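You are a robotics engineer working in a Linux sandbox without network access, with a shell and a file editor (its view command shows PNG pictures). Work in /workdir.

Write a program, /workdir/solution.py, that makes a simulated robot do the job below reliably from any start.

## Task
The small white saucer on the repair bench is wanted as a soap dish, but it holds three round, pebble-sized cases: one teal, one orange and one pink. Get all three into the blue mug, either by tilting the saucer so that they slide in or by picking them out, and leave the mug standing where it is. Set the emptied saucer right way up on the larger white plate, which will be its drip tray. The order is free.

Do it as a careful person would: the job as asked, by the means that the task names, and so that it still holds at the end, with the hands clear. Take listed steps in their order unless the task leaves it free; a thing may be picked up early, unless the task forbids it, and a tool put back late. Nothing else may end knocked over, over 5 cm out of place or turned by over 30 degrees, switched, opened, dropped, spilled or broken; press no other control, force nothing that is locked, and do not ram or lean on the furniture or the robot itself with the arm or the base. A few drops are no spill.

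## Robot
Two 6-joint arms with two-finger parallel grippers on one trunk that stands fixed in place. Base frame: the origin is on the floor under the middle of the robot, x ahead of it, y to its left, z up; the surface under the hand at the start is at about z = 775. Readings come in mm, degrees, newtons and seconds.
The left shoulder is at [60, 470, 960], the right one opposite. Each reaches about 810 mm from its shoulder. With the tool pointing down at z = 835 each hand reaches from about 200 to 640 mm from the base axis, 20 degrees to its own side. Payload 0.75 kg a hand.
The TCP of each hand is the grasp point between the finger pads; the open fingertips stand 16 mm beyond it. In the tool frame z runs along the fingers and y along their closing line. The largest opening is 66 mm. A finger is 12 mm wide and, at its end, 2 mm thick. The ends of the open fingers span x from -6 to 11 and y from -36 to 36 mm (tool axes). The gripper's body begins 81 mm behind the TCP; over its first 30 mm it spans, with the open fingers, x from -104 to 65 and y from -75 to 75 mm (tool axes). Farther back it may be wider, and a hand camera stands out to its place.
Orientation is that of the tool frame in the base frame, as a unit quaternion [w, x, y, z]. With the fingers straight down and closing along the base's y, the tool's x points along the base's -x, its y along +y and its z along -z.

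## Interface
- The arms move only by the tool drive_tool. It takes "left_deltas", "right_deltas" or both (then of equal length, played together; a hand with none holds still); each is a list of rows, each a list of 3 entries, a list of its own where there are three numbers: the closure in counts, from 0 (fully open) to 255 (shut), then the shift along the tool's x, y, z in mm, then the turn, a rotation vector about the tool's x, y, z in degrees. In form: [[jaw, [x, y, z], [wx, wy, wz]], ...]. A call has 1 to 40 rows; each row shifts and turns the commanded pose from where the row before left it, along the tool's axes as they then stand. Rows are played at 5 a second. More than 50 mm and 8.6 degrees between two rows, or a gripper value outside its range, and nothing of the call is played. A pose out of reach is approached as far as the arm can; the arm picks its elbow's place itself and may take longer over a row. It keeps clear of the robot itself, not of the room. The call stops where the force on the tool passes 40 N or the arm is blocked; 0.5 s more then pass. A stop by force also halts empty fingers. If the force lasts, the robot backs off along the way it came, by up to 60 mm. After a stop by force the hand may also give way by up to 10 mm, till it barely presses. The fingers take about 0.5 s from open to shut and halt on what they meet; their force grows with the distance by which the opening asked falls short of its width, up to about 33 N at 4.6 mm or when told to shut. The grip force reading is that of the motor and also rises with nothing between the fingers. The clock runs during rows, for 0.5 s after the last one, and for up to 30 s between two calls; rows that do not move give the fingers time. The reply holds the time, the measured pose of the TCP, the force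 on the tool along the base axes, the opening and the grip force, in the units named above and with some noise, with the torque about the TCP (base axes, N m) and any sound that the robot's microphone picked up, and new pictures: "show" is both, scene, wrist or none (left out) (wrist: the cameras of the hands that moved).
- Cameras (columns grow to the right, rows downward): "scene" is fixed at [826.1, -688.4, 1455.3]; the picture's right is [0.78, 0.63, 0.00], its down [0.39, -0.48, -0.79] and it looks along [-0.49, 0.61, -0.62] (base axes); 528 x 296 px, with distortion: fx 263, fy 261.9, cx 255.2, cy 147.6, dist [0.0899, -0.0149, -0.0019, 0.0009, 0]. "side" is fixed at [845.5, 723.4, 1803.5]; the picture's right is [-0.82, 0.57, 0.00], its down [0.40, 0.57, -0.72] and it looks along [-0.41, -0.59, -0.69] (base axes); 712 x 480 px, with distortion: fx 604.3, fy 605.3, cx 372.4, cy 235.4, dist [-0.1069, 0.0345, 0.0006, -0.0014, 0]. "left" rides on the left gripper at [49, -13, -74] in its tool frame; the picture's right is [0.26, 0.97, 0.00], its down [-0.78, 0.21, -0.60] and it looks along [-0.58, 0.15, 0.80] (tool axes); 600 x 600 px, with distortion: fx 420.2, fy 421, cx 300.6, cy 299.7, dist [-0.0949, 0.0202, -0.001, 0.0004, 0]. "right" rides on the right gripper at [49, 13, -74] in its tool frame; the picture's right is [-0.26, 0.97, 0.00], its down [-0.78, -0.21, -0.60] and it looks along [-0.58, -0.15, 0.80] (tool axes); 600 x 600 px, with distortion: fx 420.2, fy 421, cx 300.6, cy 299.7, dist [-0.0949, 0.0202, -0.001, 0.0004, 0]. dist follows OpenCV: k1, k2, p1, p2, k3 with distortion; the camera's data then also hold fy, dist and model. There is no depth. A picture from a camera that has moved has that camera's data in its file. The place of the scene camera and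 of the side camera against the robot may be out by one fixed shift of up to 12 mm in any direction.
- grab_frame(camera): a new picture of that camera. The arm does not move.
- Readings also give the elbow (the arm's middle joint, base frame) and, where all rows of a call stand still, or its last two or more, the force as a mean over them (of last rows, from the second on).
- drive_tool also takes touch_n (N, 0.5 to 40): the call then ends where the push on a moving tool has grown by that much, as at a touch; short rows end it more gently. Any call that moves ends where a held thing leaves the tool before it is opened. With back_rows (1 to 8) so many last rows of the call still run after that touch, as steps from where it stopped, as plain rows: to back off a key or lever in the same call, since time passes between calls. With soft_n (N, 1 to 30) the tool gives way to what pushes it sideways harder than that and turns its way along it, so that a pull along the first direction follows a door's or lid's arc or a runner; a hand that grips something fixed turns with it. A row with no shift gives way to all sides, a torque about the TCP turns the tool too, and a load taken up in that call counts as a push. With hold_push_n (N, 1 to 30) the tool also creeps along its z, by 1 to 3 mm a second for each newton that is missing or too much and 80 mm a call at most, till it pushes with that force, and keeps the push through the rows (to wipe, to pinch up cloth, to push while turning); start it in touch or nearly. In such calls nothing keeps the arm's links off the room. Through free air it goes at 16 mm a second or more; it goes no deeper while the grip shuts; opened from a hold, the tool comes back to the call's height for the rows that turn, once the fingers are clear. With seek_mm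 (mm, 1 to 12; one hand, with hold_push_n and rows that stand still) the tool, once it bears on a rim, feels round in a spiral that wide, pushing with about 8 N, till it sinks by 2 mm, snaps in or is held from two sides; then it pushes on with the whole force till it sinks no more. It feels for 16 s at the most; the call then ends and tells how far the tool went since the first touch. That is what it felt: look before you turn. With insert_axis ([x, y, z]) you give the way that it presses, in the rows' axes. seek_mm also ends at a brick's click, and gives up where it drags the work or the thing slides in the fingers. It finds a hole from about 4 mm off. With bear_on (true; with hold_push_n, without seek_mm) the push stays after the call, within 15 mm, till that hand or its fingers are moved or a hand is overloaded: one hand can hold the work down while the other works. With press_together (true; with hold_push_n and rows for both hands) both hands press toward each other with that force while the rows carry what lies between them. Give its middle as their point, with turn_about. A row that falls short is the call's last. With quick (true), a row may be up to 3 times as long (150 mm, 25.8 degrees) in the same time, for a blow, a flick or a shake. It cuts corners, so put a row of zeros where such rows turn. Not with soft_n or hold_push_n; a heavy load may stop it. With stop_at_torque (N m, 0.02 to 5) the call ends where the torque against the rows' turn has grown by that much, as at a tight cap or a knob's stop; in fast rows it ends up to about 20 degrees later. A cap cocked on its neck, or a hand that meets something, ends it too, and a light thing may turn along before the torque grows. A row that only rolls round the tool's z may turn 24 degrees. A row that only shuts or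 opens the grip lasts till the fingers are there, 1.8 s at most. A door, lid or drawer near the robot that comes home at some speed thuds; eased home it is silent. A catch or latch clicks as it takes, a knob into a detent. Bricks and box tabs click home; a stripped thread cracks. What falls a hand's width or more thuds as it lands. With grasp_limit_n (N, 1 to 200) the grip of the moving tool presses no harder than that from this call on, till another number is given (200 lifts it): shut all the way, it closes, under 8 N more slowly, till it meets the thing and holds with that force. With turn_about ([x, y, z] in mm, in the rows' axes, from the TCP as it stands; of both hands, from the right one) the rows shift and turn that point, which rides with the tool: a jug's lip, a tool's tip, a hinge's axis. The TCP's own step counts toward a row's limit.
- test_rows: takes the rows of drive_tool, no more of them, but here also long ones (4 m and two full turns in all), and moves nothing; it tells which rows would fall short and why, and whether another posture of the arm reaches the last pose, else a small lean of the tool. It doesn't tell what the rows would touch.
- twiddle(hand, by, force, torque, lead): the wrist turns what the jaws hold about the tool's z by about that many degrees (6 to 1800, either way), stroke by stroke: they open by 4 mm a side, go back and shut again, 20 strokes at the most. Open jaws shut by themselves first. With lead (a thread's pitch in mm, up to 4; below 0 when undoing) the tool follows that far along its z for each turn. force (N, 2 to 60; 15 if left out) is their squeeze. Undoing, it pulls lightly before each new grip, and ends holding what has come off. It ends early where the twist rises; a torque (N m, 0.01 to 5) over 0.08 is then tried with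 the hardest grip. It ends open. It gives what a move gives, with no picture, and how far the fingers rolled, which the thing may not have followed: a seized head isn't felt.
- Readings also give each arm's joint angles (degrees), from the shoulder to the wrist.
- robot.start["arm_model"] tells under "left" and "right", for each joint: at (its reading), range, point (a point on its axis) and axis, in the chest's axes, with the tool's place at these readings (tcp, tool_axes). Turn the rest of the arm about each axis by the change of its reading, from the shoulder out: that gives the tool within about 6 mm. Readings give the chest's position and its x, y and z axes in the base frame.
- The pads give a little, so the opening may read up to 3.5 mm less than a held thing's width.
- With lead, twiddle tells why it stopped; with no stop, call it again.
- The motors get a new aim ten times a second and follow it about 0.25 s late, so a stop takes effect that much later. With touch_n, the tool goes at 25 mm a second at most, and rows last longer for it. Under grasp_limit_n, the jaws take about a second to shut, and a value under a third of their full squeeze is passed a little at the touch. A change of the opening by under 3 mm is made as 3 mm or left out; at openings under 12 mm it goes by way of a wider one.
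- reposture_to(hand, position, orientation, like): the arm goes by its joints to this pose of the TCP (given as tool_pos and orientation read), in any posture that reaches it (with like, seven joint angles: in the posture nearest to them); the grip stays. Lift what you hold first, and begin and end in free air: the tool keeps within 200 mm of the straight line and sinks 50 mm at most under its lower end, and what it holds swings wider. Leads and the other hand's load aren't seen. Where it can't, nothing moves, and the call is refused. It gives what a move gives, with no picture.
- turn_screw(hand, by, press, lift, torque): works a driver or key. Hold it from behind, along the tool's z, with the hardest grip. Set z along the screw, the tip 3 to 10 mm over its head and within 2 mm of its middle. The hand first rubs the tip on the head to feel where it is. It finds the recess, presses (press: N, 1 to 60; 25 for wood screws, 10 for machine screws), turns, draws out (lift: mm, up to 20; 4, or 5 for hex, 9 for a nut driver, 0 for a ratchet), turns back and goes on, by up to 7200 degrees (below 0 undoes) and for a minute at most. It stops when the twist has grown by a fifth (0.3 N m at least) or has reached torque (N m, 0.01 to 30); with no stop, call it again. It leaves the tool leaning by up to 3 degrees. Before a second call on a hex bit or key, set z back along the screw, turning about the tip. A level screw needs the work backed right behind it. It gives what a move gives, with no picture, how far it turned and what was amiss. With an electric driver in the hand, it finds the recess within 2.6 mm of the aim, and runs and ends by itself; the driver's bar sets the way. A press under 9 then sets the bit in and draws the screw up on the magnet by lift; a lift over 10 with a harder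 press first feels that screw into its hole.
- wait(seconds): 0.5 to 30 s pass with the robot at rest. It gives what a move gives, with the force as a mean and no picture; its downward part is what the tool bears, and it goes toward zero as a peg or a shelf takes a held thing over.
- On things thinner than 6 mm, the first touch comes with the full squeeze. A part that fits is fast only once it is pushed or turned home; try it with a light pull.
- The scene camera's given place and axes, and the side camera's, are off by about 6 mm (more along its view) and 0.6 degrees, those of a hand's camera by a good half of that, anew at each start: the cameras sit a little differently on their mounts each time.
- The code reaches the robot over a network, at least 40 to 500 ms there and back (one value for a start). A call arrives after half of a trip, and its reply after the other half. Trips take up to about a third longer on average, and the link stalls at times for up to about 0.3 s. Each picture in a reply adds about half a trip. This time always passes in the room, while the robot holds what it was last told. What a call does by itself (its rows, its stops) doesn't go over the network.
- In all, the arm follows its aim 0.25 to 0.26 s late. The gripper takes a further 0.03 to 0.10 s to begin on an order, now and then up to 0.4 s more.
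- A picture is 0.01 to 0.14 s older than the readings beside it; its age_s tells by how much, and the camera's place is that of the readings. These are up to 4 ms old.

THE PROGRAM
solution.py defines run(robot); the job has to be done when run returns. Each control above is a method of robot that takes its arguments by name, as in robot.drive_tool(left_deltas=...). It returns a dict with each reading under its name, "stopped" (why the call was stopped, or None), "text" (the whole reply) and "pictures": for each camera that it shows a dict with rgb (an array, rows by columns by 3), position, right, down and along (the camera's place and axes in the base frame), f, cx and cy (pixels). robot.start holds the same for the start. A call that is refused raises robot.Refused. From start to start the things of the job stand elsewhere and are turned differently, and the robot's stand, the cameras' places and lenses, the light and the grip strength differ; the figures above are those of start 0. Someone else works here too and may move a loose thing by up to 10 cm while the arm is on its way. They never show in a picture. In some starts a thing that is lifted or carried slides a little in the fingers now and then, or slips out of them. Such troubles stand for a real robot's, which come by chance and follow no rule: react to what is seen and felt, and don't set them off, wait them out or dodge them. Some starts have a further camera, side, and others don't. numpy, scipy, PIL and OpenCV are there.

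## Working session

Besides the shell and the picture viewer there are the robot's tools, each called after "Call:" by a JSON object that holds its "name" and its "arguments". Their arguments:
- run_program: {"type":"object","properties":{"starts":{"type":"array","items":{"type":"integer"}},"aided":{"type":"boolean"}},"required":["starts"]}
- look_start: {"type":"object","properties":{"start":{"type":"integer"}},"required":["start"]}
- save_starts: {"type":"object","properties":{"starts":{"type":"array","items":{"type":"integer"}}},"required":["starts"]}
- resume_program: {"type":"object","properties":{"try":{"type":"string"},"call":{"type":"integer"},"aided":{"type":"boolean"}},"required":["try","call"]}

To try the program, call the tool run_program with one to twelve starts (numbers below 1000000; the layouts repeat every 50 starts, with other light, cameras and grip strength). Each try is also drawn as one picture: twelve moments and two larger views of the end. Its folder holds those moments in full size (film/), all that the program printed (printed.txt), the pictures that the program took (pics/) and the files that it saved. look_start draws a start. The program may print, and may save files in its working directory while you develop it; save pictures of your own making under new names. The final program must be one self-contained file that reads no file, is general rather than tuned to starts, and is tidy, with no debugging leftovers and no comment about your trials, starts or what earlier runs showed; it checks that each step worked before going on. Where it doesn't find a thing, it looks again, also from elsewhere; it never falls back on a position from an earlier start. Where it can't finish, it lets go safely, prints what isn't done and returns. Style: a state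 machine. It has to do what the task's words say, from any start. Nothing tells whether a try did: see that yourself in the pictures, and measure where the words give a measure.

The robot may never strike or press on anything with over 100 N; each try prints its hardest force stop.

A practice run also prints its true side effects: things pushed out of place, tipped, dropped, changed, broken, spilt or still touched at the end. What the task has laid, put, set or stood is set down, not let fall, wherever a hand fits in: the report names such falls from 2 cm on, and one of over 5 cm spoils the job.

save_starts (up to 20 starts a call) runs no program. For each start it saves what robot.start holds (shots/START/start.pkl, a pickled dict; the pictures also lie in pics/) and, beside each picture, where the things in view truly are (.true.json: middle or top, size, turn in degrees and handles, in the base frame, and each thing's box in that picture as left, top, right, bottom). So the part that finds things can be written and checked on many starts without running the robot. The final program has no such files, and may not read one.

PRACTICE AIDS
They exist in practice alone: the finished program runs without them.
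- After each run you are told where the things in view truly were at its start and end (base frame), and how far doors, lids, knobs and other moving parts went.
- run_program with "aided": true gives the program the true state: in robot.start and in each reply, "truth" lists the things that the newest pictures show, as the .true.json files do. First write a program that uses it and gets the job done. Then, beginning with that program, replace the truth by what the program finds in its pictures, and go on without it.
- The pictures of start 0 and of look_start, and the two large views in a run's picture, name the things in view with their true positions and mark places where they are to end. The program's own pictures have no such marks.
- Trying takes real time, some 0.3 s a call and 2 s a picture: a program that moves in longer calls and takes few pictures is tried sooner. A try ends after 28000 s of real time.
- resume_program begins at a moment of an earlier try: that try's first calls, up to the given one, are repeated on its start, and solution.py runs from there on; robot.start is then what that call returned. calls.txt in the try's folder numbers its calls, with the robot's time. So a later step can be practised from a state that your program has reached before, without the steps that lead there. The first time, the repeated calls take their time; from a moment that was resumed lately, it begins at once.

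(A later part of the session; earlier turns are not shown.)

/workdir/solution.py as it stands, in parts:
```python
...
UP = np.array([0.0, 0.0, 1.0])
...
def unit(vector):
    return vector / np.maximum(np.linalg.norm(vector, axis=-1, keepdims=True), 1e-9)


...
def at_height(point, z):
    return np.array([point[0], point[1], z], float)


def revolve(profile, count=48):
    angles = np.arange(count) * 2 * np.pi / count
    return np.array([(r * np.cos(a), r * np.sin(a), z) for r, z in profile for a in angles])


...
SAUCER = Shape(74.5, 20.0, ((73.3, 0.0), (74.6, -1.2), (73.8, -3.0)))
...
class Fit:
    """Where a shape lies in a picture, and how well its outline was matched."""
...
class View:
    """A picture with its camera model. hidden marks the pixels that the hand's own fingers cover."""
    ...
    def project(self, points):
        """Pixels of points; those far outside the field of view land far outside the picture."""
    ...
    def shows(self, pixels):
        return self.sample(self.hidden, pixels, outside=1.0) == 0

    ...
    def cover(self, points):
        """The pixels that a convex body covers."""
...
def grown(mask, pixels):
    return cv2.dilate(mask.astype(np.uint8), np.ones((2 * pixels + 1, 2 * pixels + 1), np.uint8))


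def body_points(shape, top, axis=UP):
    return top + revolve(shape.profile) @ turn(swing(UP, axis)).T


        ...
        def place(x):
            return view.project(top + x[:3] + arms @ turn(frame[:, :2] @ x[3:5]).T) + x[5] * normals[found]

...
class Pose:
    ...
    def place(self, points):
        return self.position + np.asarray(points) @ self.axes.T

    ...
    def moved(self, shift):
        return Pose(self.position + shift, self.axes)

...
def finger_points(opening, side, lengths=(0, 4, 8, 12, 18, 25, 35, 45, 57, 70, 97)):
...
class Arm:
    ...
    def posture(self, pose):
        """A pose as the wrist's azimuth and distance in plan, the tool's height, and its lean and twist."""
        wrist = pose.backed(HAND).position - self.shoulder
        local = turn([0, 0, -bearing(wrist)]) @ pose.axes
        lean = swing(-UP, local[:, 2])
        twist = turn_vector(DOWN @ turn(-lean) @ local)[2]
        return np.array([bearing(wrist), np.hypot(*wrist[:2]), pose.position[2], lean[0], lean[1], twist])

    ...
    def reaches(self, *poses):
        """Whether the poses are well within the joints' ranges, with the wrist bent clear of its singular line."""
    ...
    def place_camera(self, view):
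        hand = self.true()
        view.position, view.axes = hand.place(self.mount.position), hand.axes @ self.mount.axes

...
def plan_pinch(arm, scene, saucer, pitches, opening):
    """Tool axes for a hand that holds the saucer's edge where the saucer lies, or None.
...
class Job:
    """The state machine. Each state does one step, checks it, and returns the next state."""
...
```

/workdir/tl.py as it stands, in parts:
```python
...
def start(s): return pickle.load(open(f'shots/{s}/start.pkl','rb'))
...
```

```bash
cd /workdir; cat > t_hover.py <<'EOF'
import sys,os; sys.path.insert(0,'/workdir')
from solution import *
from tl import *
class R: pass
r=R(); r.start=start(0); J=Job(r); a=J.arms[1]
held=Fit(np.array([4,27,67.]),unit(np.array([-1.6,53.6,-20])))
for P in ([457,-307,795.],[397,-305,795.],[440,-169,795.]):
  P=np.array(P); J.scene.rims={'plate':Fit(P,UP)}
  axes=plan_pinch(a,J.scene,Fit(P+9*UP,UP),range(28,60,2),14.); f=unit(at_height(axes[:,2],0)); l=np.cross(UP,f)
  G=Pose(P+14*UP-axes@held.top,axes); print(P,G.position,a.posture(G))
  for up in (30,50,70,100,130):
    line=f'up {up:3d} '
    for left in (0,30,60):
      for back in (0,30,60,90):
        p=G.moved(up*UP+left*l-back*f); v=View(r.start['pictures']['right']); a.pose=p; a.place_camera(v)
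        for side in (-1,1):
            for L in ((0,25),(25,45),(45,70)): v.hidden|=grown(v.cover(p.place(finger_points(2,side,L))),3)
        v.hidden|=grown(v.cover(body_points(SAUCER,p.place(held.top),p.axes@held.axis)),4)
        e=P+revolve(((99,0),),200); line+=f'{v.shows(v.project(e)).mean():.2f}{" " if a.reaches(p) else "*"} '
      line+='| '
    print(line)
EOF
python3 t_hover.py
```

```text
[ 457. -307.  795.] [ 412.4 -361.2  826.5] [ -2.4 243.  826.5  41.2 -34.9  40.3]
up  30 0.06  0.12  0.31  0.33  | 0.14  0.13  0.36  0.26* | 0.18  0.23  0.29* 0.30* | 
up  50 0.04  0.15  0.15  0.28  | 0.17  0.16  0.15  0.34  | 0.23  0.20  0.15* 0.28* | 
up  70 0.04  0.17  0.17  0.17  | 0.15  0.18  0.18  0.17  | 0.28  0.24  0.20* 0.16* | 
up 100 0.06  0.21  0.21  0.21  | 0.17  0.23  0.22  0.21  | 0.35  0.32  0.28  0.24* | 
up 130 0.32  0.18  0.26  0.27  | 0.35  0.38  0.29  0.26  | 0.41  0.40  0.35  0.32  | 
[ 397. -305.  795.] [ 366.6 -368.3  826.5] [ -9.9 231.9 826.5  51.1 -17.6  19. ]
up  30 0.05  0.12  0.30  0.33  | 0.14  0.14  0.38  0.26  | 0.18  0.23* 0.29* 0.30* | 
up  50 0.04  0.15  0.15  0.27  | 0.16  0.16  0.15  0.33  | 0.23  0.20* 0.15* 0.28* | 
up  70 0.04  0.17  0.17  0.17  | 0.16  0.19  0.18  0.17  | 0.28  0.24  0.20* 0.15* | 
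up 100 0.06  0.21  0.21  0.21  | 0.18  0.23  0.23  0.22  | 0.35  0.32  0.28  0.24  | 
up 130 0.31  0.18  0.26  0.27  | 0.35  0.38  0.29  0.27  | 0.41  0.40  0.35  0.32  | 
[ 440. -169.  795.] [ 412.2 -233.4  826.5] [ 18.2 294.4 826.5  38.3 -38.1  44.8]
up  30 0.06  0.12  0.31  0.33  | 0.14  0.14  0.36  0.26  | 0.18  0.23  0.29  0.30  | 
up  50 0.04  0.15  0.15  0.28  | 0.17  0.16  0.15  0.34  | 0.23  0.19  0.15  0.28  | 
up  70 0.04  0.17  0.17  0.17  | 0.15  0.18  0.18  0.17  | 0.28  0.24  0.20  0.16  | 
up 100 0.06  0.21  0.21  0.21  | 0.17  0.23  0.22  0.21  | 0.35  0.32  0.28  0.24  | 
up 130 0.31  0.18  0.26  0.27  | 0.35  0.38  0.29  0.26  | 0.41  0.40  0.35  0.32  | 
```

```bash
cd /workdir && ls -la . src && cat src/a_vision.py
```

```text
.:
total 156
drwxr-xr-x 10 agent agent  4096 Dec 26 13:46 .
drwxr-xr-x 22 root  root   4096 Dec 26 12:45 ..
drwxr-xr-x  2 agent agent  4096 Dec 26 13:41 __pycache__
-rwxr-xr-x  1 agent agent   200 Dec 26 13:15 build.sh
-rw-r--r--  1 agent agent  4412 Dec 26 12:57 calib.py
drwxr-xr-x  2 agent agent  4096 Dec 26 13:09 exp
-rw-r--r--  1 agent agent  3194 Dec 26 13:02 fing.py
-rw-r--r--  1 agent agent   623 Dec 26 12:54 kin.py
-rw-r--r--  1 agent agent  1519 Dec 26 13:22 lag.py
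-rw-r--r--  1 agent agent   609 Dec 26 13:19 lag0.py
drwxr-xr-x  2 agent agent  4096 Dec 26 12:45 pics
-rw-r--r--  1 agent agent  3419 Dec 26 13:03 plan0.py
-rw-r--r--  1 agent agent  1020 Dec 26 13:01 rect.py
-rw-r--r--  1 agent agent   848 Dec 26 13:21 replay.py
drwxr-xr-x 12 agent agent  4096 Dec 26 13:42 runs
drwxr-xr-x 32 agent agent  4096 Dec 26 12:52 shots
-rw-r--r--  1 agent agent  1061 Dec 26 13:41 skews.py
-rw-r--r--  1 agent agent 51505 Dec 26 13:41 solution.py
drwxr-xr-x  2 agent agent  4096 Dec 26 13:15 src
drwxr-xr-x  3 agent agent  4096 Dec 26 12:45 start0
-rw-r--r--  1 agent agent  1217 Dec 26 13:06 t_coarse.py
-rw-r--r--  1 agent agent  1095 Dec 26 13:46 t_hover.py
-rw-r--r--  1 agent agent  2210 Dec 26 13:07 t_mount.py
-rw-r--r--  1 agent agent   472 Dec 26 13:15 tiles.py
-rw-r--r--  1 agent agent  1283 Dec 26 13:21 tl.py
drwxr-xr-x  2 agent agent  4096 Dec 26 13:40 v

src:
total 68
drwxr-xr-x  2 agent agent  4096 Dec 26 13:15 .
drwxr-xr-x 10 agent agent  4096 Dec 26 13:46 ..
-rw-r--r--  1 agent agent 15079 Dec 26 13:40 a_vision.py
-rw-r--r--  1 agent agent 13272 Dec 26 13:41 b_arm.py
-rw-r--r--  1 agent agent 10801 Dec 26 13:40 c_scene.py
-rw-r--r--  1 agent agent  7828 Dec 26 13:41 d_job.py
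-rw-r--r--  1 agent agent  4525 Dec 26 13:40 z_dev.py
"""Empty a saucer's three cases into a mug, then set the saucer on a plate.

Lengths are in mm and angles in degrees, in the robot's base frame unless said otherwise.
"""
import copy
import functools
import itertools
from dataclasses import dataclass, field, replace

import cv2
import numpy as np
from scipy.ndimage import map_coordinates, maximum_filter
from scipy.spatial.transform import Rotation

UP = np.array([0.0, 0.0, 1.0])
BENCH_Z = 775.0
WORK_X, WORK_Y = (230.0, 760.0), (-560.0, 560.0)


# ---------------------------------------------------------------- geometry

def turn(vector):
    return Rotation.from_rotvec(vector, degrees=True).as_matrix()


def turn_vector(matrix):
    return Rotation.from_matrix(matrix).as_rotvec(degrees=True)


def unit(vector):
    return vector / np.maximum(np.linalg.norm(vector, axis=-1, keepdims=True), 1e-9)


def swing(start, end):
    """The shortest turn from one direction to another, as a rotation vector."""
    cross = np.cross(start, end)
    return unit(cross) * np.degrees(np.arctan2(np.linalg.norm(cross), start @ end))


def heading(azimuth):
    return np.array([np.cos(np.radians(azimuth)), np.sin(np.radians(azimuth)), 0.0])


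def bearing(vector):
    return float(np.degrees(np.arctan2(vector[1], vector[0])))


def apart(a, b):
    """Distance in plan."""
    return float(np.hypot(a[0] - b[0], a[1] - b[1]))


def at_height(point, z):
    return np.array([point[0], point[1], z], float)


def revolve(profile, count=48):
    angles = np.arange(count) * 2 * np.pi / count
    return np.array([(r * np.cos(a), r * np.sin(a), z) for r, z in profile for a in angles])


# ---------------------------------------------------------------- the things

@dataclass(frozen=True)
class Shape:
    """A round thing. Its origin is the middle of its top; tone weighs R, G and B to make it stand out."""
    radius: float
    height: float
    profile: tuple
    tone: tuple = None


SAUCER = Shape(74.5, 20.0, ((73.3, 0.0), (74.6, -1.2), (73.8, -3.0)))
PLATE = Shape(99.3, 20.0, ((98.0, 0.0), (99.3, -1.2), (98.5, -3.0)))
MUG = Shape(39.0, 95.0, ((37.0, -0.3),))
CASE_PROFILE = ((17.0, 0.0), (18.0, -1.0), (18.0, -19.0), (17.0, -20.0))
CASES = {"teal": Shape(18.0, 20.0, CASE_PROFILE, (-1.0, 1.0, 0.0)),
         "orange": Shape(18.0, 20.0, CASE_PROFILE, (0.0, 1.0, -1.0)),
         "pink": Shape(18.0, 20.0, CASE_PROFILE, (0.5, -1.0, 0.5))}
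CASE_HUES = {"teal": (158, 200), "orange": (12, 46), "pink": (300, 352)}
BLUE_HUES = (200, 242)


@dataclass
class Fit:
    """Where a shape lies in a picture, and how well its outline was matched."""
    top: np.ndarray
    axis: np.ndarray
    matched: float = 0.0
    seen: float = 0.0
    covariance: np.ndarray = None


# ---------------------------------------------------------------- pictures

class View:
    """A picture with its camera model. hidden marks the pixels that the hand's own fingers cover."""

    def __init__(self, picture):
        rgb = cv2.GaussianBlur(np.asarray(picture["rgb"], np.float32), (0, 0), 0.8)
        brightest, darkest = rgb.max(axis=2), rgb.min(axis=2)
        greys = rgb[(brightest - darkest < 0.22 * brightest) & (darkest > 40) & (brightest < 250)]
        cast = np.median(greys / greys.mean(axis=1, keepdims=True), axis=0) if len(greys) > 200 else 1.0
        self.rgb = np.where(darkest[..., None] > 248, rgb, rgb / cast).astype(np.float32)
        self.white = self.rgb.min(axis=2)
        self.hsv = cv2.cvtColor(self.rgb / 255, cv2.COLOR_RGB2HSV)
        self.hidden = np.zeros(self.white.shape, np.uint8)
        self.position = np.array(picture["position"], float)
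        self.axes = Rotation.from_matrix(np.array([picture[k] for k in ("right", "down", "along")]).T).as_matrix()
        self.focal = np.array([picture["f"], picture.get("fy", picture["f"])])
        self.middle = np.array([picture["cx"], picture["cy"]])
        self.distortion = np.array(picture.get("dist", np.zeros(5)), float)

    def project(self, points):
        """Pixels of points; those far outside the field of view land far outside the picture."""
        local = (np.asarray(points) - self.position) @ self.axes
        flat = local[..., :2] / np.maximum(local[..., 2:], 1e-3)
        x, y = flat[..., 0], flat[..., 1]
        k1, k2, p1, p2, k3 = self.distortion
        r2 = np.minimum(x * x + y * y, 1.8)
        bent = flat * (1 + r2 * (k1 + r2 * (k2 + r2 * k3)))[..., None]
        x, y = np.clip(x, -1.4, 1.4), np.clip(y, -1.4, 1.4)
        bent += np.stack([2 * p1 * x * y + p2 * (r2 + 2 * x * x), p1 * (r2 + 2 * y * y) + 2 * p2 * x * y], axis=-1)
        return np.clip(bent * self.focal + self.middle, -1e4, 1e4)

    def ray(self, pixel):
        matrix = np.array([[self.focal[0], 0, self.middle[0]], [0, self.focal[1], self.middle[1]], [0, 0, 1]])
        flat = cv2.undistortPoints(np.array([[pixel]], float), matrix, self.distortion)[0, 0]
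        return self.axes @ np.append(flat, 1.0)

    def on_plane(self, pixel, z):
        ray = self.ray(pixel)
        return self.position + ray * (z - self.position[2]) / min(ray[2], -1e-3)

    @staticmethod
    def sample(image, pixels, outside=np.nan):
        return map_coordinates(np.asarray(image, np.float32), [pixels[..., 1], pixels[..., 0]], order=1, cval=outside)

    def shows(self, pixels):
        return self.sample(self.hidden, pixels, outside=1.0) == 0

    def coloured(self, hues, saturation=0.2):
        hue, strength, value = np.moveaxis(self.hsv, 2, 0)
        return (hue > hues[0]) & (hue < hues[1]) & (strength > saturation) & (strength * value > 0.05)

    def relief(self, shape):
        """The picture as one channel in which the shape is brighter than its surroundings."""
        return self.white if shape.tone is None else self.rgb @ np.array(shape.tone, np.float32)

    def edge_strength(self, points, normals, blur):
        """From 0 to 1, how sharply the colour changes along the given normals at the points' pixels."""
        down, right = np.gradient(cv2.GaussianBlur(np.sqrt(self.rgb), (0, 0), blur), axis=(0, 1))
        pixels = np.clip(self.project(points).round().astype(int), 0, np.array(self.white.shape[::-1]) - 1)
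        rows, columns = pixels[..., 1], pixels[..., 0]
        change = np.linalg.norm(right[rows, columns] * normals[:, :1] + down[rows, columns] * normals[:, 1:], axis=-1)
        return change / (change + 0.12)

    def silhouette(self, points):
        """The corners of the convex outline of points, in order."""
        local = (points - self.position) @ self.axes
        ahead = local[:, 2] > 3
        if ahead.sum() < 3:
            return np.empty((0, 3))
        flat = (local[ahead, :2] / local[ahead, 2:]).astype(np.float32)
        return points[ahead][cv2.convexHull(flat, returnPoints=False)[:, 0]]

    def cover(self, points):
        """The pixels that a convex body covers."""
        mask = np.zeros(self.white.shape, np.uint8)
        corners = self.silhouette(points)
        if len(corners) > 2:
            edge = np.linspace(corners, np.roll(corners, -1, axis=0), 8, endpoint=False, axis=1).reshape(-1, 3)
            cv2.fillPoly(mask, [self.project(edge).round().astype(np.int32)], 1)
        return mask


def grown(mask, pixels):
    return cv2.dilate(mask.astype(np.uint8), np.ones((2 * pixels + 1, 2 * pixels + 1), np.uint8))


def body_points(shape, top, axis=UP):
    return top + revolve(shape.profile) @ turn(swing(UP, axis)).T


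def outline(view, points, count=110):
    """Evenly spread points of a convex body's outline, with the outline's outward normals in the picture."""
    corners = view.silhouette(points)
    if len(corners) < 3:
        return np.empty((0, 3)), np.empty((0, 2))
    corners = np.vstack([corners, corners[:1]])
    run = np.r_[0, np.cumsum(np.linalg.norm(np.diff(unit(corners - view.position), axis=0), axis=1))]
    marks = np.linspace(0, run[-1], count, endpoint=False)
    edge = np.stack([np.interp(marks, run, corners[:, k]) for k in range(3)], axis=1)
    pixels = view.project(edge)
    along = unit(np.roll(pixels, -1, axis=0) - np.roll(pixels, 1, axis=0))
    return edge, np.c_[along[:, 1], -along[:, 0]]


def find_edges(view, image, pixels, normals, reach, least):
    """Along each normal, the sharpest fall of the image within reach: its offset, and whether there is one."""
    steps = np.arange(-reach - 1.5, reach + 1.6, 0.5)
    places = pixels[:, None] + steps[None, :, None] * normals[:, None]
    values = np.where(view.shows(places), view.sample(image, places), np.nan)
    fall = np.nan_to_num(values[:, :-4] - values[:, 4:])
    best = 1 + np.argmax(np.sqrt(np.maximum(fall[:, 1:-1], 0)) * (1 - 0.4 * (steps[3:-3] / reach) ** 2), axis=1)
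    before, peak, after = (fall[np.arange(len(fall)), best + k] for k in (-1, 0, 1))
    between = np.clip((before - after) / np.minimum(before - 2 * peak + after, -1e-6) / 2, -1, 1)
    return steps[best + 2] + 0.5 * between, peak > least


def align(place, count, offsets, normals, prior, weight, tolerance):
    """Robust least squares for the change of `count` parameters that moves place(change) onto the edges found.

    prior(change) gives further residuals in standard deviations. Returns the change and its covariance.
    """
    change, nudge = np.zeros(count), 0.02
    origin = place(change)

    def residuals(x):
        return np.r_[np.sum((place(x) - origin) * normals, axis=1) - offsets, prior(x)]

    for scale in np.geomspace(4 * tolerance, tolerance, 5):
        errors = residuals(change)
        slopes = np.stack([(residuals(change + nudge * e) - errors) / nudge for e in np.eye(count)], axis=1)
        weights = np.ones(len(errors))
        weights[:len(offsets)] = weight / (1 + (errors[:len(offsets)] / scale) ** 2) ** 2
        covariance = np.linalg.inv(slopes.T @ (slopes * weights[:, None]))
        change -= covariance @ slopes.T @ (weights * errors)
    return change, covariance


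def fit_shape(view, shape, top, axis=UP, slack=15.0, rise=8.0, lean=3.0, image=None, skip=None, least=10.0):
    """Match a shape's outline to the picture's edges, from a guess that is good to slack mm in the picture's plane,
    rise mm along the axis and lean degrees. Edges that border on the mask skip are left out.

    Blur moves all edges outward or inward alike, so that bloom is fitted too."""
    image = view.relief(shape) if image is None else image
    guess, frame = np.array(top, float), turn(swing(UP, axis))
    top, tilt = guess.copy(), np.zeros(2)
    widest = float(np.clip(slack * view.focal[0] / np.linalg.norm(guess - view.position), 4, 60))
    for reach in [*np.geomspace(widest, 3, 5), 3.0]:
        tilted = turn(frame[:, :2] @ tilt) @ frame[:, 2]
        edge, normals = outline(view, body_points(shape, top, tilted))
        if len(edge) == 0:
            return Fit(top, tilted)
        pixels = view.project(edge)
        offsets, found = find_edges(view, image, pixels, normals, reach, least)
        seen = view.shows(pixels)
        if skip is not None:
            clear = view.sample(skip, pixels + (offsets * found + 3)[:, None] * normals, outside=0.0) == 0
            seen, found = seen & clear, found & clear
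        if found.sum() < 10:
            return Fit(top, tilted, 0.0, float(seen.mean()))
        arms = edge[found] - top

        def place(x):
            return view.project(top + x[:3] + arms @ turn(frame[:, :2] @ x[3:5]).T) + x[5] * normals[found]

        def prior(x):
            return np.r_[(top + x[:3] - guess) @ frame / [3 * slack, 3 * slack, rise],
                         (tilt + x[3:5]) / lean, x[5] / 0.6]

        tolerance = max(reach / 3, 1.2)
        change, covariance = align(place, 6, offsets[found], normals[found], prior, 0.6 / tolerance ** 2, tolerance)
        top, tilt = top + change[:3], tilt + change[3:5]
    close = found & seen & (np.abs(offsets - change[5]) < 1.5)
    return Fit(top, turn(frame[:, :2] @ tilt) @ frame[:, 2], float(close.sum() / max(seen.sum(), 1)),
               float(seen.mean()), covariance[:5, :5])


def slid(view, shape, known):
    """A known rim's top and axis after its outline has been slid and scaled to where the picture shows it best."""
    edge, normals = outline(view, body_points(shape, known.top, known.axis), 60)
    if len(edge) == 0:
        return known.top, known.axis
    centre, image = view.project(known.top), cv2.GaussianBlur(np.sqrt(view.white), (0, 0), 2.0)
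    usable = (grown(view.hidden, 3) == 0) & (cv2.blur(np.ones_like(image), (3, 3), borderType=cv2.BORDER_CONSTANT) > 0.99)
    slope = np.stack(np.gradient(image)[::-1], axis=-1) * usable[..., None]
    slope /= np.linalg.norm(slope, axis=-1, keepdims=True) + 0.25
    span = np.linspace(-0.2, 0.2, 43) * view.focal[0]
    trials = np.array(list(itertools.product(span, span, np.linspace(0.88, 1.12, 9))))
    pixels = centre + (view.project(edge) - centre) * trials[:, None, 2:] + trials[:, None, :2]
    pixels = np.clip(pixels.round().astype(int), 0, np.array(image.shape[::-1]) - 1)
    best = trials[np.argmin(np.sum(slope[pixels[..., 1], pixels[..., 0]] * normals, axis=(1, 2)))]
    sight = known.top - view.position
    correction = turn(swing(unit(sight), unit(view.ray(centre + best[:2]))))
    return view.position + correction @ sight / best[2], correction @ known.axis


def ring_candidates(view, shape, z, near=None, within=None, count=4):
    """Likely middles of a bright, level ring of the shape's size at height z, best first."""
    step = 3.0
    xs, ys = np.arange(WORK_X[0] - 110, WORK_X[1] + 110, step), np.arange(WORK_Y[0] - 110, WORK_Y[1] + 110, step)
    grid = np.stack([*np.meshgrid(xs, ys), np.full((len(ys), len(xs)), z)], axis=-1)
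    pixels = view.project(grid)
    plan = cv2.GaussianBlur(np.sqrt(view.sample(view.white, pixels, outside=0.0)), (0, 0), 0.8)
    slope = np.stack(np.gradient(plan)[::-1]) * (1 - grown(~view.shows(pixels), 2))
    slope /= np.hypot(*slope) + 0.3
    half = int(1.3 * shape.radius / step) + 3
    dx, dy = np.meshgrid(np.arange(-half, half + 1) * step, np.arange(-half, half + 1) * step)
    distance = np.maximum(np.hypot(dx, dy), 1e-6)
    score = np.zeros(plan.shape)
    for scale in (0.92, 0.96, 1.0, 1.04, 1.08):
        ring = np.exp(-0.5 * ((distance - scale * shape.profile[0][0]) / 2.5) ** 2)
        ring /= ring.sum() * distance
        score = np.maximum(score, -cv2.filter2D(slope[0], -1, ring * dx) - cv2.filter2D(slope[1], -1, ring * dy))
    allowed = (np.abs(grid[..., 0] - np.mean(WORK_X)) < np.ptp(WORK_X) / 2) & (np.abs(grid[..., 1]) < WORK_Y[1])
    if near is not None:
        allowed &= np.hypot(grid[..., 0] - near[0], grid[..., 1] - near[1]) < within
    if shape is MUG:
        collar = ((distance > 33) & (distance < 55)).astype(float)
        blue = view.sample(view.coloured(BLUE_HUES, 0.4), pixels, outside=0.0)
        score *= np.clip(cv2.filter2D(blue, -1, collar / collar.sum()) / 0.08, 0, 1)
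    score *= allowed
    peaks = np.argwhere((score == maximum_filter(score, 11)) & (score > 0.07))
    return [grid[i, j] for i, j in sorted(peaks, key=lambda p: -score[p[0], p[1]])[:count]]
```

```bash
cd /workdir && cat src/b_arm.py
```

```text
# ---------------------------------------------------------------- the arms

DOWN = np.diag([-1.0, 1.0, -1.0])
UPPER_ARM, FOREARM, HAND = 305.9, 300.0, 200.0
REACH = 584.0                        # shoulder to wrist; beyond it the joints' friction reads like a collision
TRAVEL_Z = 940.0                     # clears the mug with a load in the fingers and a sagging arm
WIDEST = 66.0
SKEW = 3.2                           # how far the true hand commonly leans from its reading, about each level axis
TIPS = np.array([2.9, 0.0, 16.0])    # midway between the fingertips, in the tool frame
FINGER_EDGES = (((7.7, 2.6, 16.0), (12.7, 12.8, -8.3), 0.08, 1.0, 20),
                ((7.6, 0.0, 16.0), (-1.9, 0.0, 16.0), 0.1, 0.9, 10),
                ((-1.9, 0.0, 16.0), (-10.4, 2.3, -8.3), 0.05, 1.6, 25))


class Setback(Exception):
    """A step did not work."""


@dataclass(frozen=True)
class Pose:
    position: np.ndarray
    axes: np.ndarray

    def place(self, points):
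        return self.position + np.asarray(points) @ self.axes.T

    def local(self, points):
        return (np.asarray(points) - self.position) @ self.axes

    def moved(self, shift):
        return Pose(self.position + shift, self.axes)

    def backed(self, distance):
        return self.moved(-distance * self.axes[:, 2])


def pointing(azimuth, tilt=0.0, roll=0.0):
    """Tool axes with the fingers leant from straight down toward the azimuth, then rolled about their length."""
    return turn([0, 0, azimuth]) @ turn([0, -tilt, 0]) @ DOWN @ turn([0, 0, roll])


def finger_points(opening, side, lengths=(0, 4, 8, 12, 18, 25, 35, 45, 57, 70, 97)):
    points = []
    for length in lengths:
        wide, thick = min(length, 68), min(length, 60)
        for x in np.linspace(-3 - 0.38 * wide, 8 + 0.3 * wide + 6 * (length > 50), 4):
            points += [(x, side * (opening / 2 + y), TIPS[2] - length) for y in (0.08 * thick, 2 + 0.47 * thick)]
    return np.array(points)


def box_points(*spans):
    return np.array(list(itertools.product(*(np.linspace(a, b, 2 + int((b - a) / 30)) for a, b in spans))))


def gripper_points(opening):
    return np.vstack([finger_points(opening, -1), finger_points(opening, 1),
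                      box_points((-25, 25), (-75, 75), (-111, -81)), box_points((25, 65), (-27, 27), (-98, -74)),
                      box_points((-104, -55), (-25, 25), (-140, -92)), box_points((-30, 30), (-35, 35), (-220, -111))])


class Arm:
    """One arm with its hand camera.

    aim is the commanded pose and pose the one read from the motors. The true hand leans against the reading by a
    skew that changes with the posture; it is learnt from the look of level rims.
    """

    def __init__(self, robot, side):
        self.robot, self.side = robot, side
        self.shoulder = np.add(robot.start["chest position"], robot.start["arm_model"][side]["point"][1])
        self.read(robot.start)
        self.aim, self.opening = self.pose, WIDEST
        self.skew, self.skew_covariance, self.looked_from = np.zeros(2), np.eye(2) * SKEW ** 2, self.posture(self.pose)
        view = View(robot.start["pictures"][side])
        self.mount = Pose(self.pose.local(view.position), self.pose.axes.T @ view.axes)
        self.given_mount, self.finger_views = self.mount, []
        self.calibrate(view)

    def read(self, reply):
        w, x, y, z = reply[f"{self.side}_orientation"]
        self.pose = Pose(np.array(reply[f"{self.side}_tool_pos"]), Rotation.from_quat([x, y, z, w]).as_matrix())
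        self.width = reply[f"{self.side}_width"]

    # -- kinematics

    def posture(self, pose):
        """A pose as the wrist's azimuth and distance in plan, the tool's height, and its lean and twist."""
        wrist = pose.backed(HAND).position - self.shoulder
        local = turn([0, 0, -bearing(wrist)]) @ pose.axes
        lean = swing(-UP, local[:, 2])
        twist = turn_vector(DOWN @ turn(-lean) @ local)[2]
        return np.array([bearing(wrist), np.hypot(*wrist[:2]), pose.position[2], lean[0], lean[1], twist])

    def from_posture(self, posture):
        """The pose of a posture, drawn in toward the shoulder where it is out of reach."""
        azimuth, distance, z, lean_x, lean_y, twist = posture
        axes = turn([0, 0, azimuth]) @ turn([lean_x, lean_y, 0]) @ DOWN @ turn([0, 0, twist])
        distance = min(distance, np.sqrt((REACH + 6) ** 2 - (z - HAND * axes[2, 2] - self.shoulder[2]) ** 2))
        return Pose(at_height(self.shoulder + distance * heading(azimuth) + HAND * axes[:, 2], z), axes)

    def reaches(self, *poses):
        """Whether the poses are well within the joints' ranges, with the wrist bent clear of its singular line."""
        for pose in poses:
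            wrist = pose.backed(HAND).position - self.shoulder
            span = np.linalg.norm(wrist)
            if not 170 < span < REACH:
                return False
            droop = np.arccos((span ** 2 + FOREARM ** 2 - UPPER_ARM ** 2) / (2 * span * FOREARM))
            local = pointing(bearing(wrist), 90 + np.degrees(np.arcsin(wrist[2] / span) - droop)).T @ pose.axes
            bend = np.degrees(np.arccos(np.clip(local[2, 2], -1, 1)))
            rolls = bearing(local[:, 2]), bearing(local[2] * [-1, 1, 1]), self.posture(pose)[5]
            if not (22 < bend < 118 and max(map(abs, rolls)) < 160):
                return False
        return True

    def skew_turn(self, pose):
        return turn(turn([0, 0, self.posture(pose)[0]])[:, :2] @ self.skew)

    def true(self, pose=None):
        """The hand as it truly stands at a pose that is read, or at the present one."""
        pose = pose or self.pose
        return Pose(pose.position, self.skew_turn(pose) @ pose.axes)

    def unskewed(self, axes):
        """The axes to command near the present pose so that the hand truly has the given ones."""
        return self.skew_turn(self.pose).T @ axes

    def bringing(self, point, target, axes):
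        """The pose with these axes that brings a point of the tool to the target."""
        return Pose(target - self.true(Pose(target, axes)).axes @ point, axes)

    # -- motion

    def drive(self, path, rest=1, **options):
        """Lead the commanded pose along a path. Returns the last reply; its "stopped" tells if it was cut short."""
        jaw = round(255 * (1 - self.opening / WIDEST))
        path = list(path) + [path[-1] if path else self.aim] * rest
        for first in range(0, len(path), 40):
            rows = []
            for pose in path[first:first + 40]:
                rows.append([jaw, self.aim.local(pose.position).tolist(),
                             turn_vector(self.aim.axes.T @ pose.axes).tolist()])
                self.aim = pose
            reply = self.robot.drive_tool(**{f"{self.side}_deltas": rows}, **options)
            self.read(reply)
            if "out of reach" in reply["text"] and not reply["stopped"]:
                reply = dict(reply, stopped="out of reach")
            if reply["stopped"]:
                self.aim = self.pose
                break
        return reply

    def follow(self, path):
        stopped = self.drive(path)["stopped"]
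        if stopped:
            raise Setback(f"the {self.side} arm was stopped ({stopped})")

    def line(self, shift, step):
        count = int(np.linalg.norm(shift) / step) + 1
        return [self.aim.moved(shift * k / count) for k in range(1, count + 1)]

    def sweep(self, postures, step):
        """The path from the commanded pose through some postures."""
        path, start = [self.aim], self.posture(self.aim)
        for end in postures:
            for count in itertools.count(1):
                leg = [self.from_posture(p) for p in np.linspace(start, end, count + 1)[1:]]
                if all(np.linalg.norm(b.position - a.position) < step
                       and np.linalg.norm(turn_vector(a.axes.T @ b.axes)) < 8 for a, b in zip(path[-1:] + leg, leg)):
                    break
            path, start = path + leg, end
        return path[1:]

    def travel(self, goal, step=35.0, height=TRAVEL_Z):
        """Go up, across above everything on the bench, and down to the goal."""
        start, end = self.posture(self.aim), self.posture(goal)
        above = [np.r_[p[:2], max(p[2], height), p[3:]] for p in (start, end)]
        self.follow(self.sweep([*above, end], step))

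    def glide(self, goal, step=15.0):
        self.follow(self.sweep([self.posture(goal)], step))

    def shift(self, shift, step=10.0):
        self.follow(self.line(np.asarray(shift, float), step))

    def arrive(self, position, step=6.0):
        """Go the last stretch by the readings, and return what is left over.

        Joint friction makes the tool drop when it is corrected upward or inward, so only other errors are corrected.
        """
        self.shift(position - self.pose.position, step)
        outward = heading(self.posture(self.pose)[0])
        for _ in range(2):
            error = position - self.pose.position
            error -= max(error[2], 0) * UP + min(error @ outward, 0) * outward
            if np.linalg.norm(error) > 1.5:
                self.shift(error, step)
        return position - self.pose.position

    def grip(self, opening, **options):
        self.opening = opening
        self.drive([], rest=5, **options)

    def park(self):
        pose = self.from_posture([-np.sign(self.shoulder[1]) * 15, 250, 1080, 0, 0, 0])
        if np.linalg.norm(self.aim.position - pose.position) > 10:
            self.travel(pose)

    # -- sight

    def viewpoint(self, point, nearest=220):
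        """A pose from which the camera sees the point as closely and as steeply as the arm allows."""
        sight = self.mount.axes @ unit(np.array([0.0, -0.15, 1.0]))
        for distance, tilt in itertools.product(range(nearest, 700, 40), (-20, -10, 0, 10)):
            axes = pointing(bearing(point - self.shoulder), tilt)
            pose = Pose(point - axes @ (self.mount.position + distance * sight), axes)
            if pose.position[2] >= TRAVEL_Z and self.reaches(pose):
                return pose
        raise Setback(f"the {self.side} hand has no view of the place")

    def look(self):
        view = View(self.drive([], rest=2, show="wrist")["pictures"][self.side])
        if len(self.finger_views) < 3 and self.opening > 40:
            self.calibrate(view)
        posture = self.posture(self.pose)
        kept = np.exp(-0.005 - np.linalg.norm((posture - self.looked_from) / [400, 2000, 2000, 200, 200, 200]))
        self.skew, self.looked_from = kept * self.skew, posture
        self.skew_covariance = kept ** 2 * self.skew_covariance + (1 - kept ** 2) * np.eye(2) * SKEW ** 2
        self.place_camera(view)
        for side in (-1, 1):
            for lengths in ((0, 25), (25, 45), (45, 70)):
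                view.hidden |= grown(view.cover(self.true().place(finger_points(self.width, side, lengths))), 3)
        return view

    def place_camera(self, view):
        hand = self.true()
        view.position, view.axes = hand.place(self.mount.position), hand.axes @ self.mount.axes

    def calibrate(self, view):
        """Find the camera's place on the hand: the one that lays the fingers' edges on edges of its pictures."""
        view = copy.copy(view)
        view.position, view.axes = self.given_mount.position, self.given_mount.axes
        points, along = [], []
        for side, (start, end, first, last, count) in itertools.product((-1, 1), FINGER_EDGES):
            start, end = (np.add([start, end], [0, self.width / 2, 0]) * [1, side, 1])
            points += [start + t * (end - start) for t in np.linspace(first, last, count)]
            along += [unit(end - start)] * count
        points = np.array(points)
        across = unit(view.project(points + along) - view.project(points))[:, ::-1] * [1, -1]
        self.finger_views.append((view, points, across))
        best = np.zeros(3)
        for blur, spans, steps in ((1.4, (8, 8, 16), (0.67, 0.67, 1.6)), (0.6, (0.7, 0.7, 1.6), (0.14, 0.14, 0.32))):
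            shifts = best + np.array(list(itertools.product(
                *(np.arange(-span, span + 0.01, step) for span, step in zip(spans, steps))))) @ view.axes.T
            best = shifts[np.argmax(sum(seen.edge_strength(edge - shifts[:, None], normals, blur).mean(axis=1)
                                        for seen, edge, normals in self.finger_views))]
        self.mount = self.given_mount.moved(best)

    def level(self, view, rim):
        """Learn the skew from the fit of a rim that is known to be level, and correct the view by it."""
        basis = turn([0, 0, self.posture(self.pose)[0]])[:2, :2]
        error = swing(rim.axis, UP)[:2]
        inverse = np.linalg.inv(basis @ self.skew_covariance @ basis.T + rim.covariance[3:, 3:] + np.eye(2) * 0.3 ** 2)
        if error @ inverse @ error > 20:
            return rim
        gain, before = self.skew_covariance @ basis.T @ inverse, self.true()
        self.skew = self.skew + gain @ error
        self.skew_covariance = self.skew_covariance - gain @ basis @ self.skew_covariance
        self.place_camera(view)
        after = self.true()
        return replace(rim, top=after.place(before.local(rim.top)), axis=after.axes @ before.axes.T @ rim.axis)
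```

```bash
cd /workdir && cat src/c_scene.py
```

```text
# ---------------------------------------------------------------- the scene

RIMS = {"saucer": SAUCER, "plate": PLATE, "mug": MUG}
HOLLOWS = {"saucer": (14.0, 38.0), "plate": (13.0, 65.0)}    # depth under the rim, radius of the floor
STAND_HEIGHT = 45.0                                          # the saucer's foot over the bench, on the tape roll
HANDLE_RADIUS, HANDLE_Z = 78.0, BENCH_Z + 87.0


def middle(case):
    return case.top - 10.0 * case.axis


def gap(points, centre, radius, top):
    """Distance of points from an upright cylinder; negative inside it."""
    beside = np.hypot(points[..., 0] - centre[0], points[..., 1] - centre[1]) - radius
    above = points[..., 2] - top
    return np.where((beside > 0) & (above > 0), np.hypot(beside, above), np.maximum(beside, above))


class Scene:
    """Where the things of the job were last seen."""

    def __init__(self):
        self.rims, self.cases, self.in_mug = {}, {}, set()

    def inside(self, name, points):
        """The height of a dish's inner face under points."""
        depth, floor = HOLLOWS[name]
        rim, radius = self.rims[name], RIMS[name].radius
        offset = np.asarray(points)[..., :2] - rim.top[:2]
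        sunk = np.clip((radius - np.linalg.norm(offset, axis=-1)) / (radius - floor), 0, 1)
        return rim.top[2] - depth * sunk - offset @ rim.axis[:2] / rim.axis[2]

    def clearance(self, points, but=None):
        """Distance of points from the bench and from all things on it but one case."""
        gaps = [points[..., 2] - BENCH_Z]
        for name, rim in self.rims.items():
            if name != but:
                top = self.inside(name, points) if name in HOLLOWS else rim.top[2]
                gaps.append(gap(points, rim.top, RIMS[name].radius, top))
        for name, case in self.cases.items():
            if name != but:
                gaps.append(gap(points, middle(case), 18.0, middle(case)[2] + 18.0 - 8.0 * abs(case.axis[2])))
        return np.min(gaps, axis=0)

    def room(self, pose, opening, but=None):
        """The gripper's least clearance, as a share of the margin it needs. The mug's handle may point any way."""
        local = gripper_points(opening)
        points, margins = pose.place(local), 5.0 + 0.13 * (TIPS[2] - local[:, 2])
        handle = np.maximum(gap(points, self.rims["mug"].top, HANDLE_RADIUS, HANDLE_Z) / margins, 0.15)
        return float(min(np.min(self.clearance(points, but) / margins), handle.min(), 1.0))

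    @staticmethod
    def find_rim(view, name, heights, near=None, rise=8.0, lean=3.0):
        """The best fit of a dish's or the mug's rim at about one of the heights, or None."""
        shape = RIMS[name]

        def guesses():
            if near:
                yield near.top, near.axis
                yield slid(view, shape, near)
            for z in heights:
                yield from ((top, UP) for top in ring_candidates(view, shape, z, near and near.top, 140.0))

        fits = []
        for top, axis in guesses():
            fit = fit_shape(view, shape, top, axis, 10.0, rise, lean)
            if fit.matched > 0.62 and fit.seen > 0.25 and min(abs(fit.top[2] - z) for z in heights) < 3.5 * rise + 10:
                fits.append(fit)
                if near and fit.matched > 0.88:
                    break
        return max(fits, key=lambda fit: fit.matched * fit.seen ** 0.3, default=None)

    def under_pixel(self, view, pixel, height):
        """Where the ray of a pixel is the given height over what lies beneath it."""
        for name in HOLLOWS:
            if name in self.rims:
                point = self.rims[name].top
                for _ in range(3):
                    point = view.on_plane(pixel, self.inside(name, point) + height)
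                if apart(point, self.rims[name].top) < RIMS[name].radius - 8:
                    return point
        return view.on_plane(pixel, BENCH_Z + height)

    def find_case(self, view, name):
        """The best fit of a case that lies flat or stands on edge outside the mug, or None."""
        shape = CASES[name]
        masks = {other: view.coloured(hues) for other, hues in CASE_HUES.items()}
        own = masks.pop(name) & (view.hidden == 0) & (view.cover(body_points(MUG, self.rims["mug"].top)) == 0)
        others = cv2.morphologyEx(np.any(list(masks.values()), axis=0).astype(np.uint8), cv2.MORPH_OPEN, np.ones((5, 5)))
        count, labels, stats, centres = cv2.connectedComponentsWithStats(
            cv2.morphologyEx(own.astype(np.uint8), cv2.MORPH_OPEN, np.ones((3, 3))))
        best, best_overlap = None, 0.6
        for index in 1 + np.argsort(-stats[1:, cv2.CC_STAT_AREA])[:6]:
            blob, guess = labels == index, self.under_pixel(view, centres[index], 10.0)
            expected = view.cover(body_points(shape, guess + 10.0 * UP)).sum()
            if not (WORK_X[0] < guess[0] < WORK_X[1] and 0.3 * expected < blob.sum() < 1.7 * expected):
                continue
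            on_edge = self.under_pixel(view, centres[index], 18.0)
            for centre, axis in [(guess, UP)] + [(on_edge, heading(azimuth)) for azimuth in range(0, 180, 30)]:
                fit = fit_shape(view, shape, centre + 10.0 * axis, axis, 7.0, 1.5, 6.0, skip=others, least=5.0)
                cover = (view.cover(body_points(shape, fit.top, fit.axis)) > others) & (view.hidden == 0)
                overlap = (cover & blob).sum() / (cover | blob).sum()
                if overlap > best_overlap and fit.matched > 0.5:
                    best, best_overlap = fit, overlap + 0.15 * (axis is UP)
                if best_overlap > 0.92:
                    return best
        return best

    def seen_in_mug(self, view, name):
        mug = self.rims["mug"].top
        opening = view.cover(mug + revolve(((33.0, 0.0),))) > view.hidden
        return (view.coloured(CASE_HUES[name], 0.3) & opening).sum() > 0.03 * max(opening.sum(), 1000)


# ---------------------------------------------------------------- planning

@dataclass(frozen=True)
class Grasp:
    score: float
    arm: Arm = None
    name: str = None
    axes: np.ndarray = None
    opening: float = 0.0


def grasp_point(case, axes):
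    """Where the fingertips go: just under the case's middle, and past it the more the fingers lean."""
    lean = at_height(axes[:, 2], 0.0)
    return middle(case) + 8.0 * lean + (5.0 * np.linalg.norm(lean) - 2.5) * UP


def tool_directions(arm, point):
    azimuth = bearing(point - arm.shoulder)
    for tilt in (0, 10, 20, 25, 30, 35, 40, 45, 50):
        for aside, roll in itertools.product(range(-90, 90, 10), (0, 180)):
            yield pointing(azimuth + aside, tilt, roll), tilt / 200 + abs(aside + roll) / 4000


def plan_grasp(arm, scene, name):
    """The roomiest way for an arm to take a case across its round side or by its faces."""
    case, best = scene.cases[name], Grasp(-np.inf)
    for axes, cost in tool_directions(arm, case.top):
        askew = abs(axes[:, 1] @ case.axis)
        pose = Pose(grasp_point(case, axes) - axes @ TIPS, axes)
        if 1.0 - cost > best.score and not 0.25 < askew < 0.98 and arm.reaches(pose):
            opening = 48.0 if askew < 0.5 else 42.0
            score = scene.room(pose, opening, but=name) - cost
            if score > best.score and arm.reaches(pose.backed(100.0)):
                best = Grasp(score, arm, name, axes, opening)
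    return best


def plan_drop(arm, scene):
    """The most upright tool axes with which an arm gets into the mug, or None."""
    mug = scene.rims["mug"].top
    for tilt in (0, 10, 20, 30, 40):
        pose = Pose(mug, pointing(bearing(mug - arm.shoulder), tilt))
        if arm.reaches(pose, pose.backed(100.0)):
            return pose.axes
    return None


def plan_next_pick(arms, scene):
    """The first grasp of the order whose worst grasp is best; an arm that can't reach the mug has to pass on."""
    @functools.cache
    def best(name, rest):
        later = copy.copy(scene)
        later.cases = {other: scene.cases[other] for other in (name, *rest)}
        grasps = [plan_grasp(arm, later, name) for arm in arms]
        return max((replace(grasp, score=grasp.score - 0.65 * (plan_drop(arm, scene) is None))
                    for arm, grasp in zip(arms, grasps)), key=lambda grasp: grasp.score)

    orders = [[best(name, frozenset(order[k + 1:])) for k, name in enumerate(order)]
              for order in itertools.permutations(scene.cases)]
    return max(orders, key=lambda grasps: sum(min(max(grasp.score, -2.0), 0.6) + 0.1 * max(grasp.score, 0.0)
                                              for grasp in grasps) - 9 * (grasps[0].arm is None))[0]


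def plan_pinch(arm, scene, saucer, pitches, opening):
    """Tool axes for a hand that holds the saucer's edge where the saucer lies, or None.

    The fingers close from above and below with the camera on the upper side, and point somewhat aside, which keeps
    the wrist bent. The flattest pitch with room under the gripper is taken.
    """
    side = np.sign(arm.mount.position[1])
    for pitch, aside in itertools.product(pitches, (25, 35, 15, 45, 55, 70)):
        level = pointing(bearing(saucer.top - arm.shoulder) + side * aside, 90.0 - pitch, side * 90.0)
        axes = turn(swing(UP, saucer.axis)) @ level
        pose = Pose(rim_point(saucer, axes) - axes @ TIPS, axes)
        if arm.reaches(pose, pose.backed(100.0), pose.moved(90.0 * UP)):
            body = pose.place(gripper_points(opening)[gripper_points(opening)[:, 2] < -40])
            if scene.clearance(body, but="saucer").min() > 13.0:
                return axes
    return None


def rim_point(saucer, axes):
    """Where the fingertips go: on the saucer's wall, a pad's length in from its near edge."""
    inward = unit(axes[:, 2] - (axes[:, 2] @ saucer.axis) * saucer.axis)
    return saucer.top - 58.0 * inward - 8.5 * saucer.axis


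def plan_aside(arms, scene, arm, axes):
    """A free place on the bench that both arms reach, and the tool axes turned about the vertical to suit it."""
    turned = turn([0, 0, -arm.posture(arm.pose)[0]]) @ axes
    options = []
    for x, y in itertools.product(range(370, 461, 30), range(-120, 201, 20)):
        place = np.array([x, y, BENCH_Z], float)
        pose = Pose(place + 25.0 * UP, turn([0, 0, bearing(place - arm.shoulder)]) @ turned)
        free = min(apart(place, rim.top) - RIMS[name].radius - 35 * (name == "mug") for name, rim in scene.rims.items())
        free = min([free] + [apart(place, case.top) - 18.0 for case in scene.cases.values()])
        far = max(apart(place, other.shoulder) for other in arms)
        if arm.reaches(pose.moved(60.0 * UP)):
            options.append((min(free / 70, scene.room(pose, 48.0)) - far / 600, place, pose.axes))
    return max(options, key=lambda option: option[0])[1:]
```

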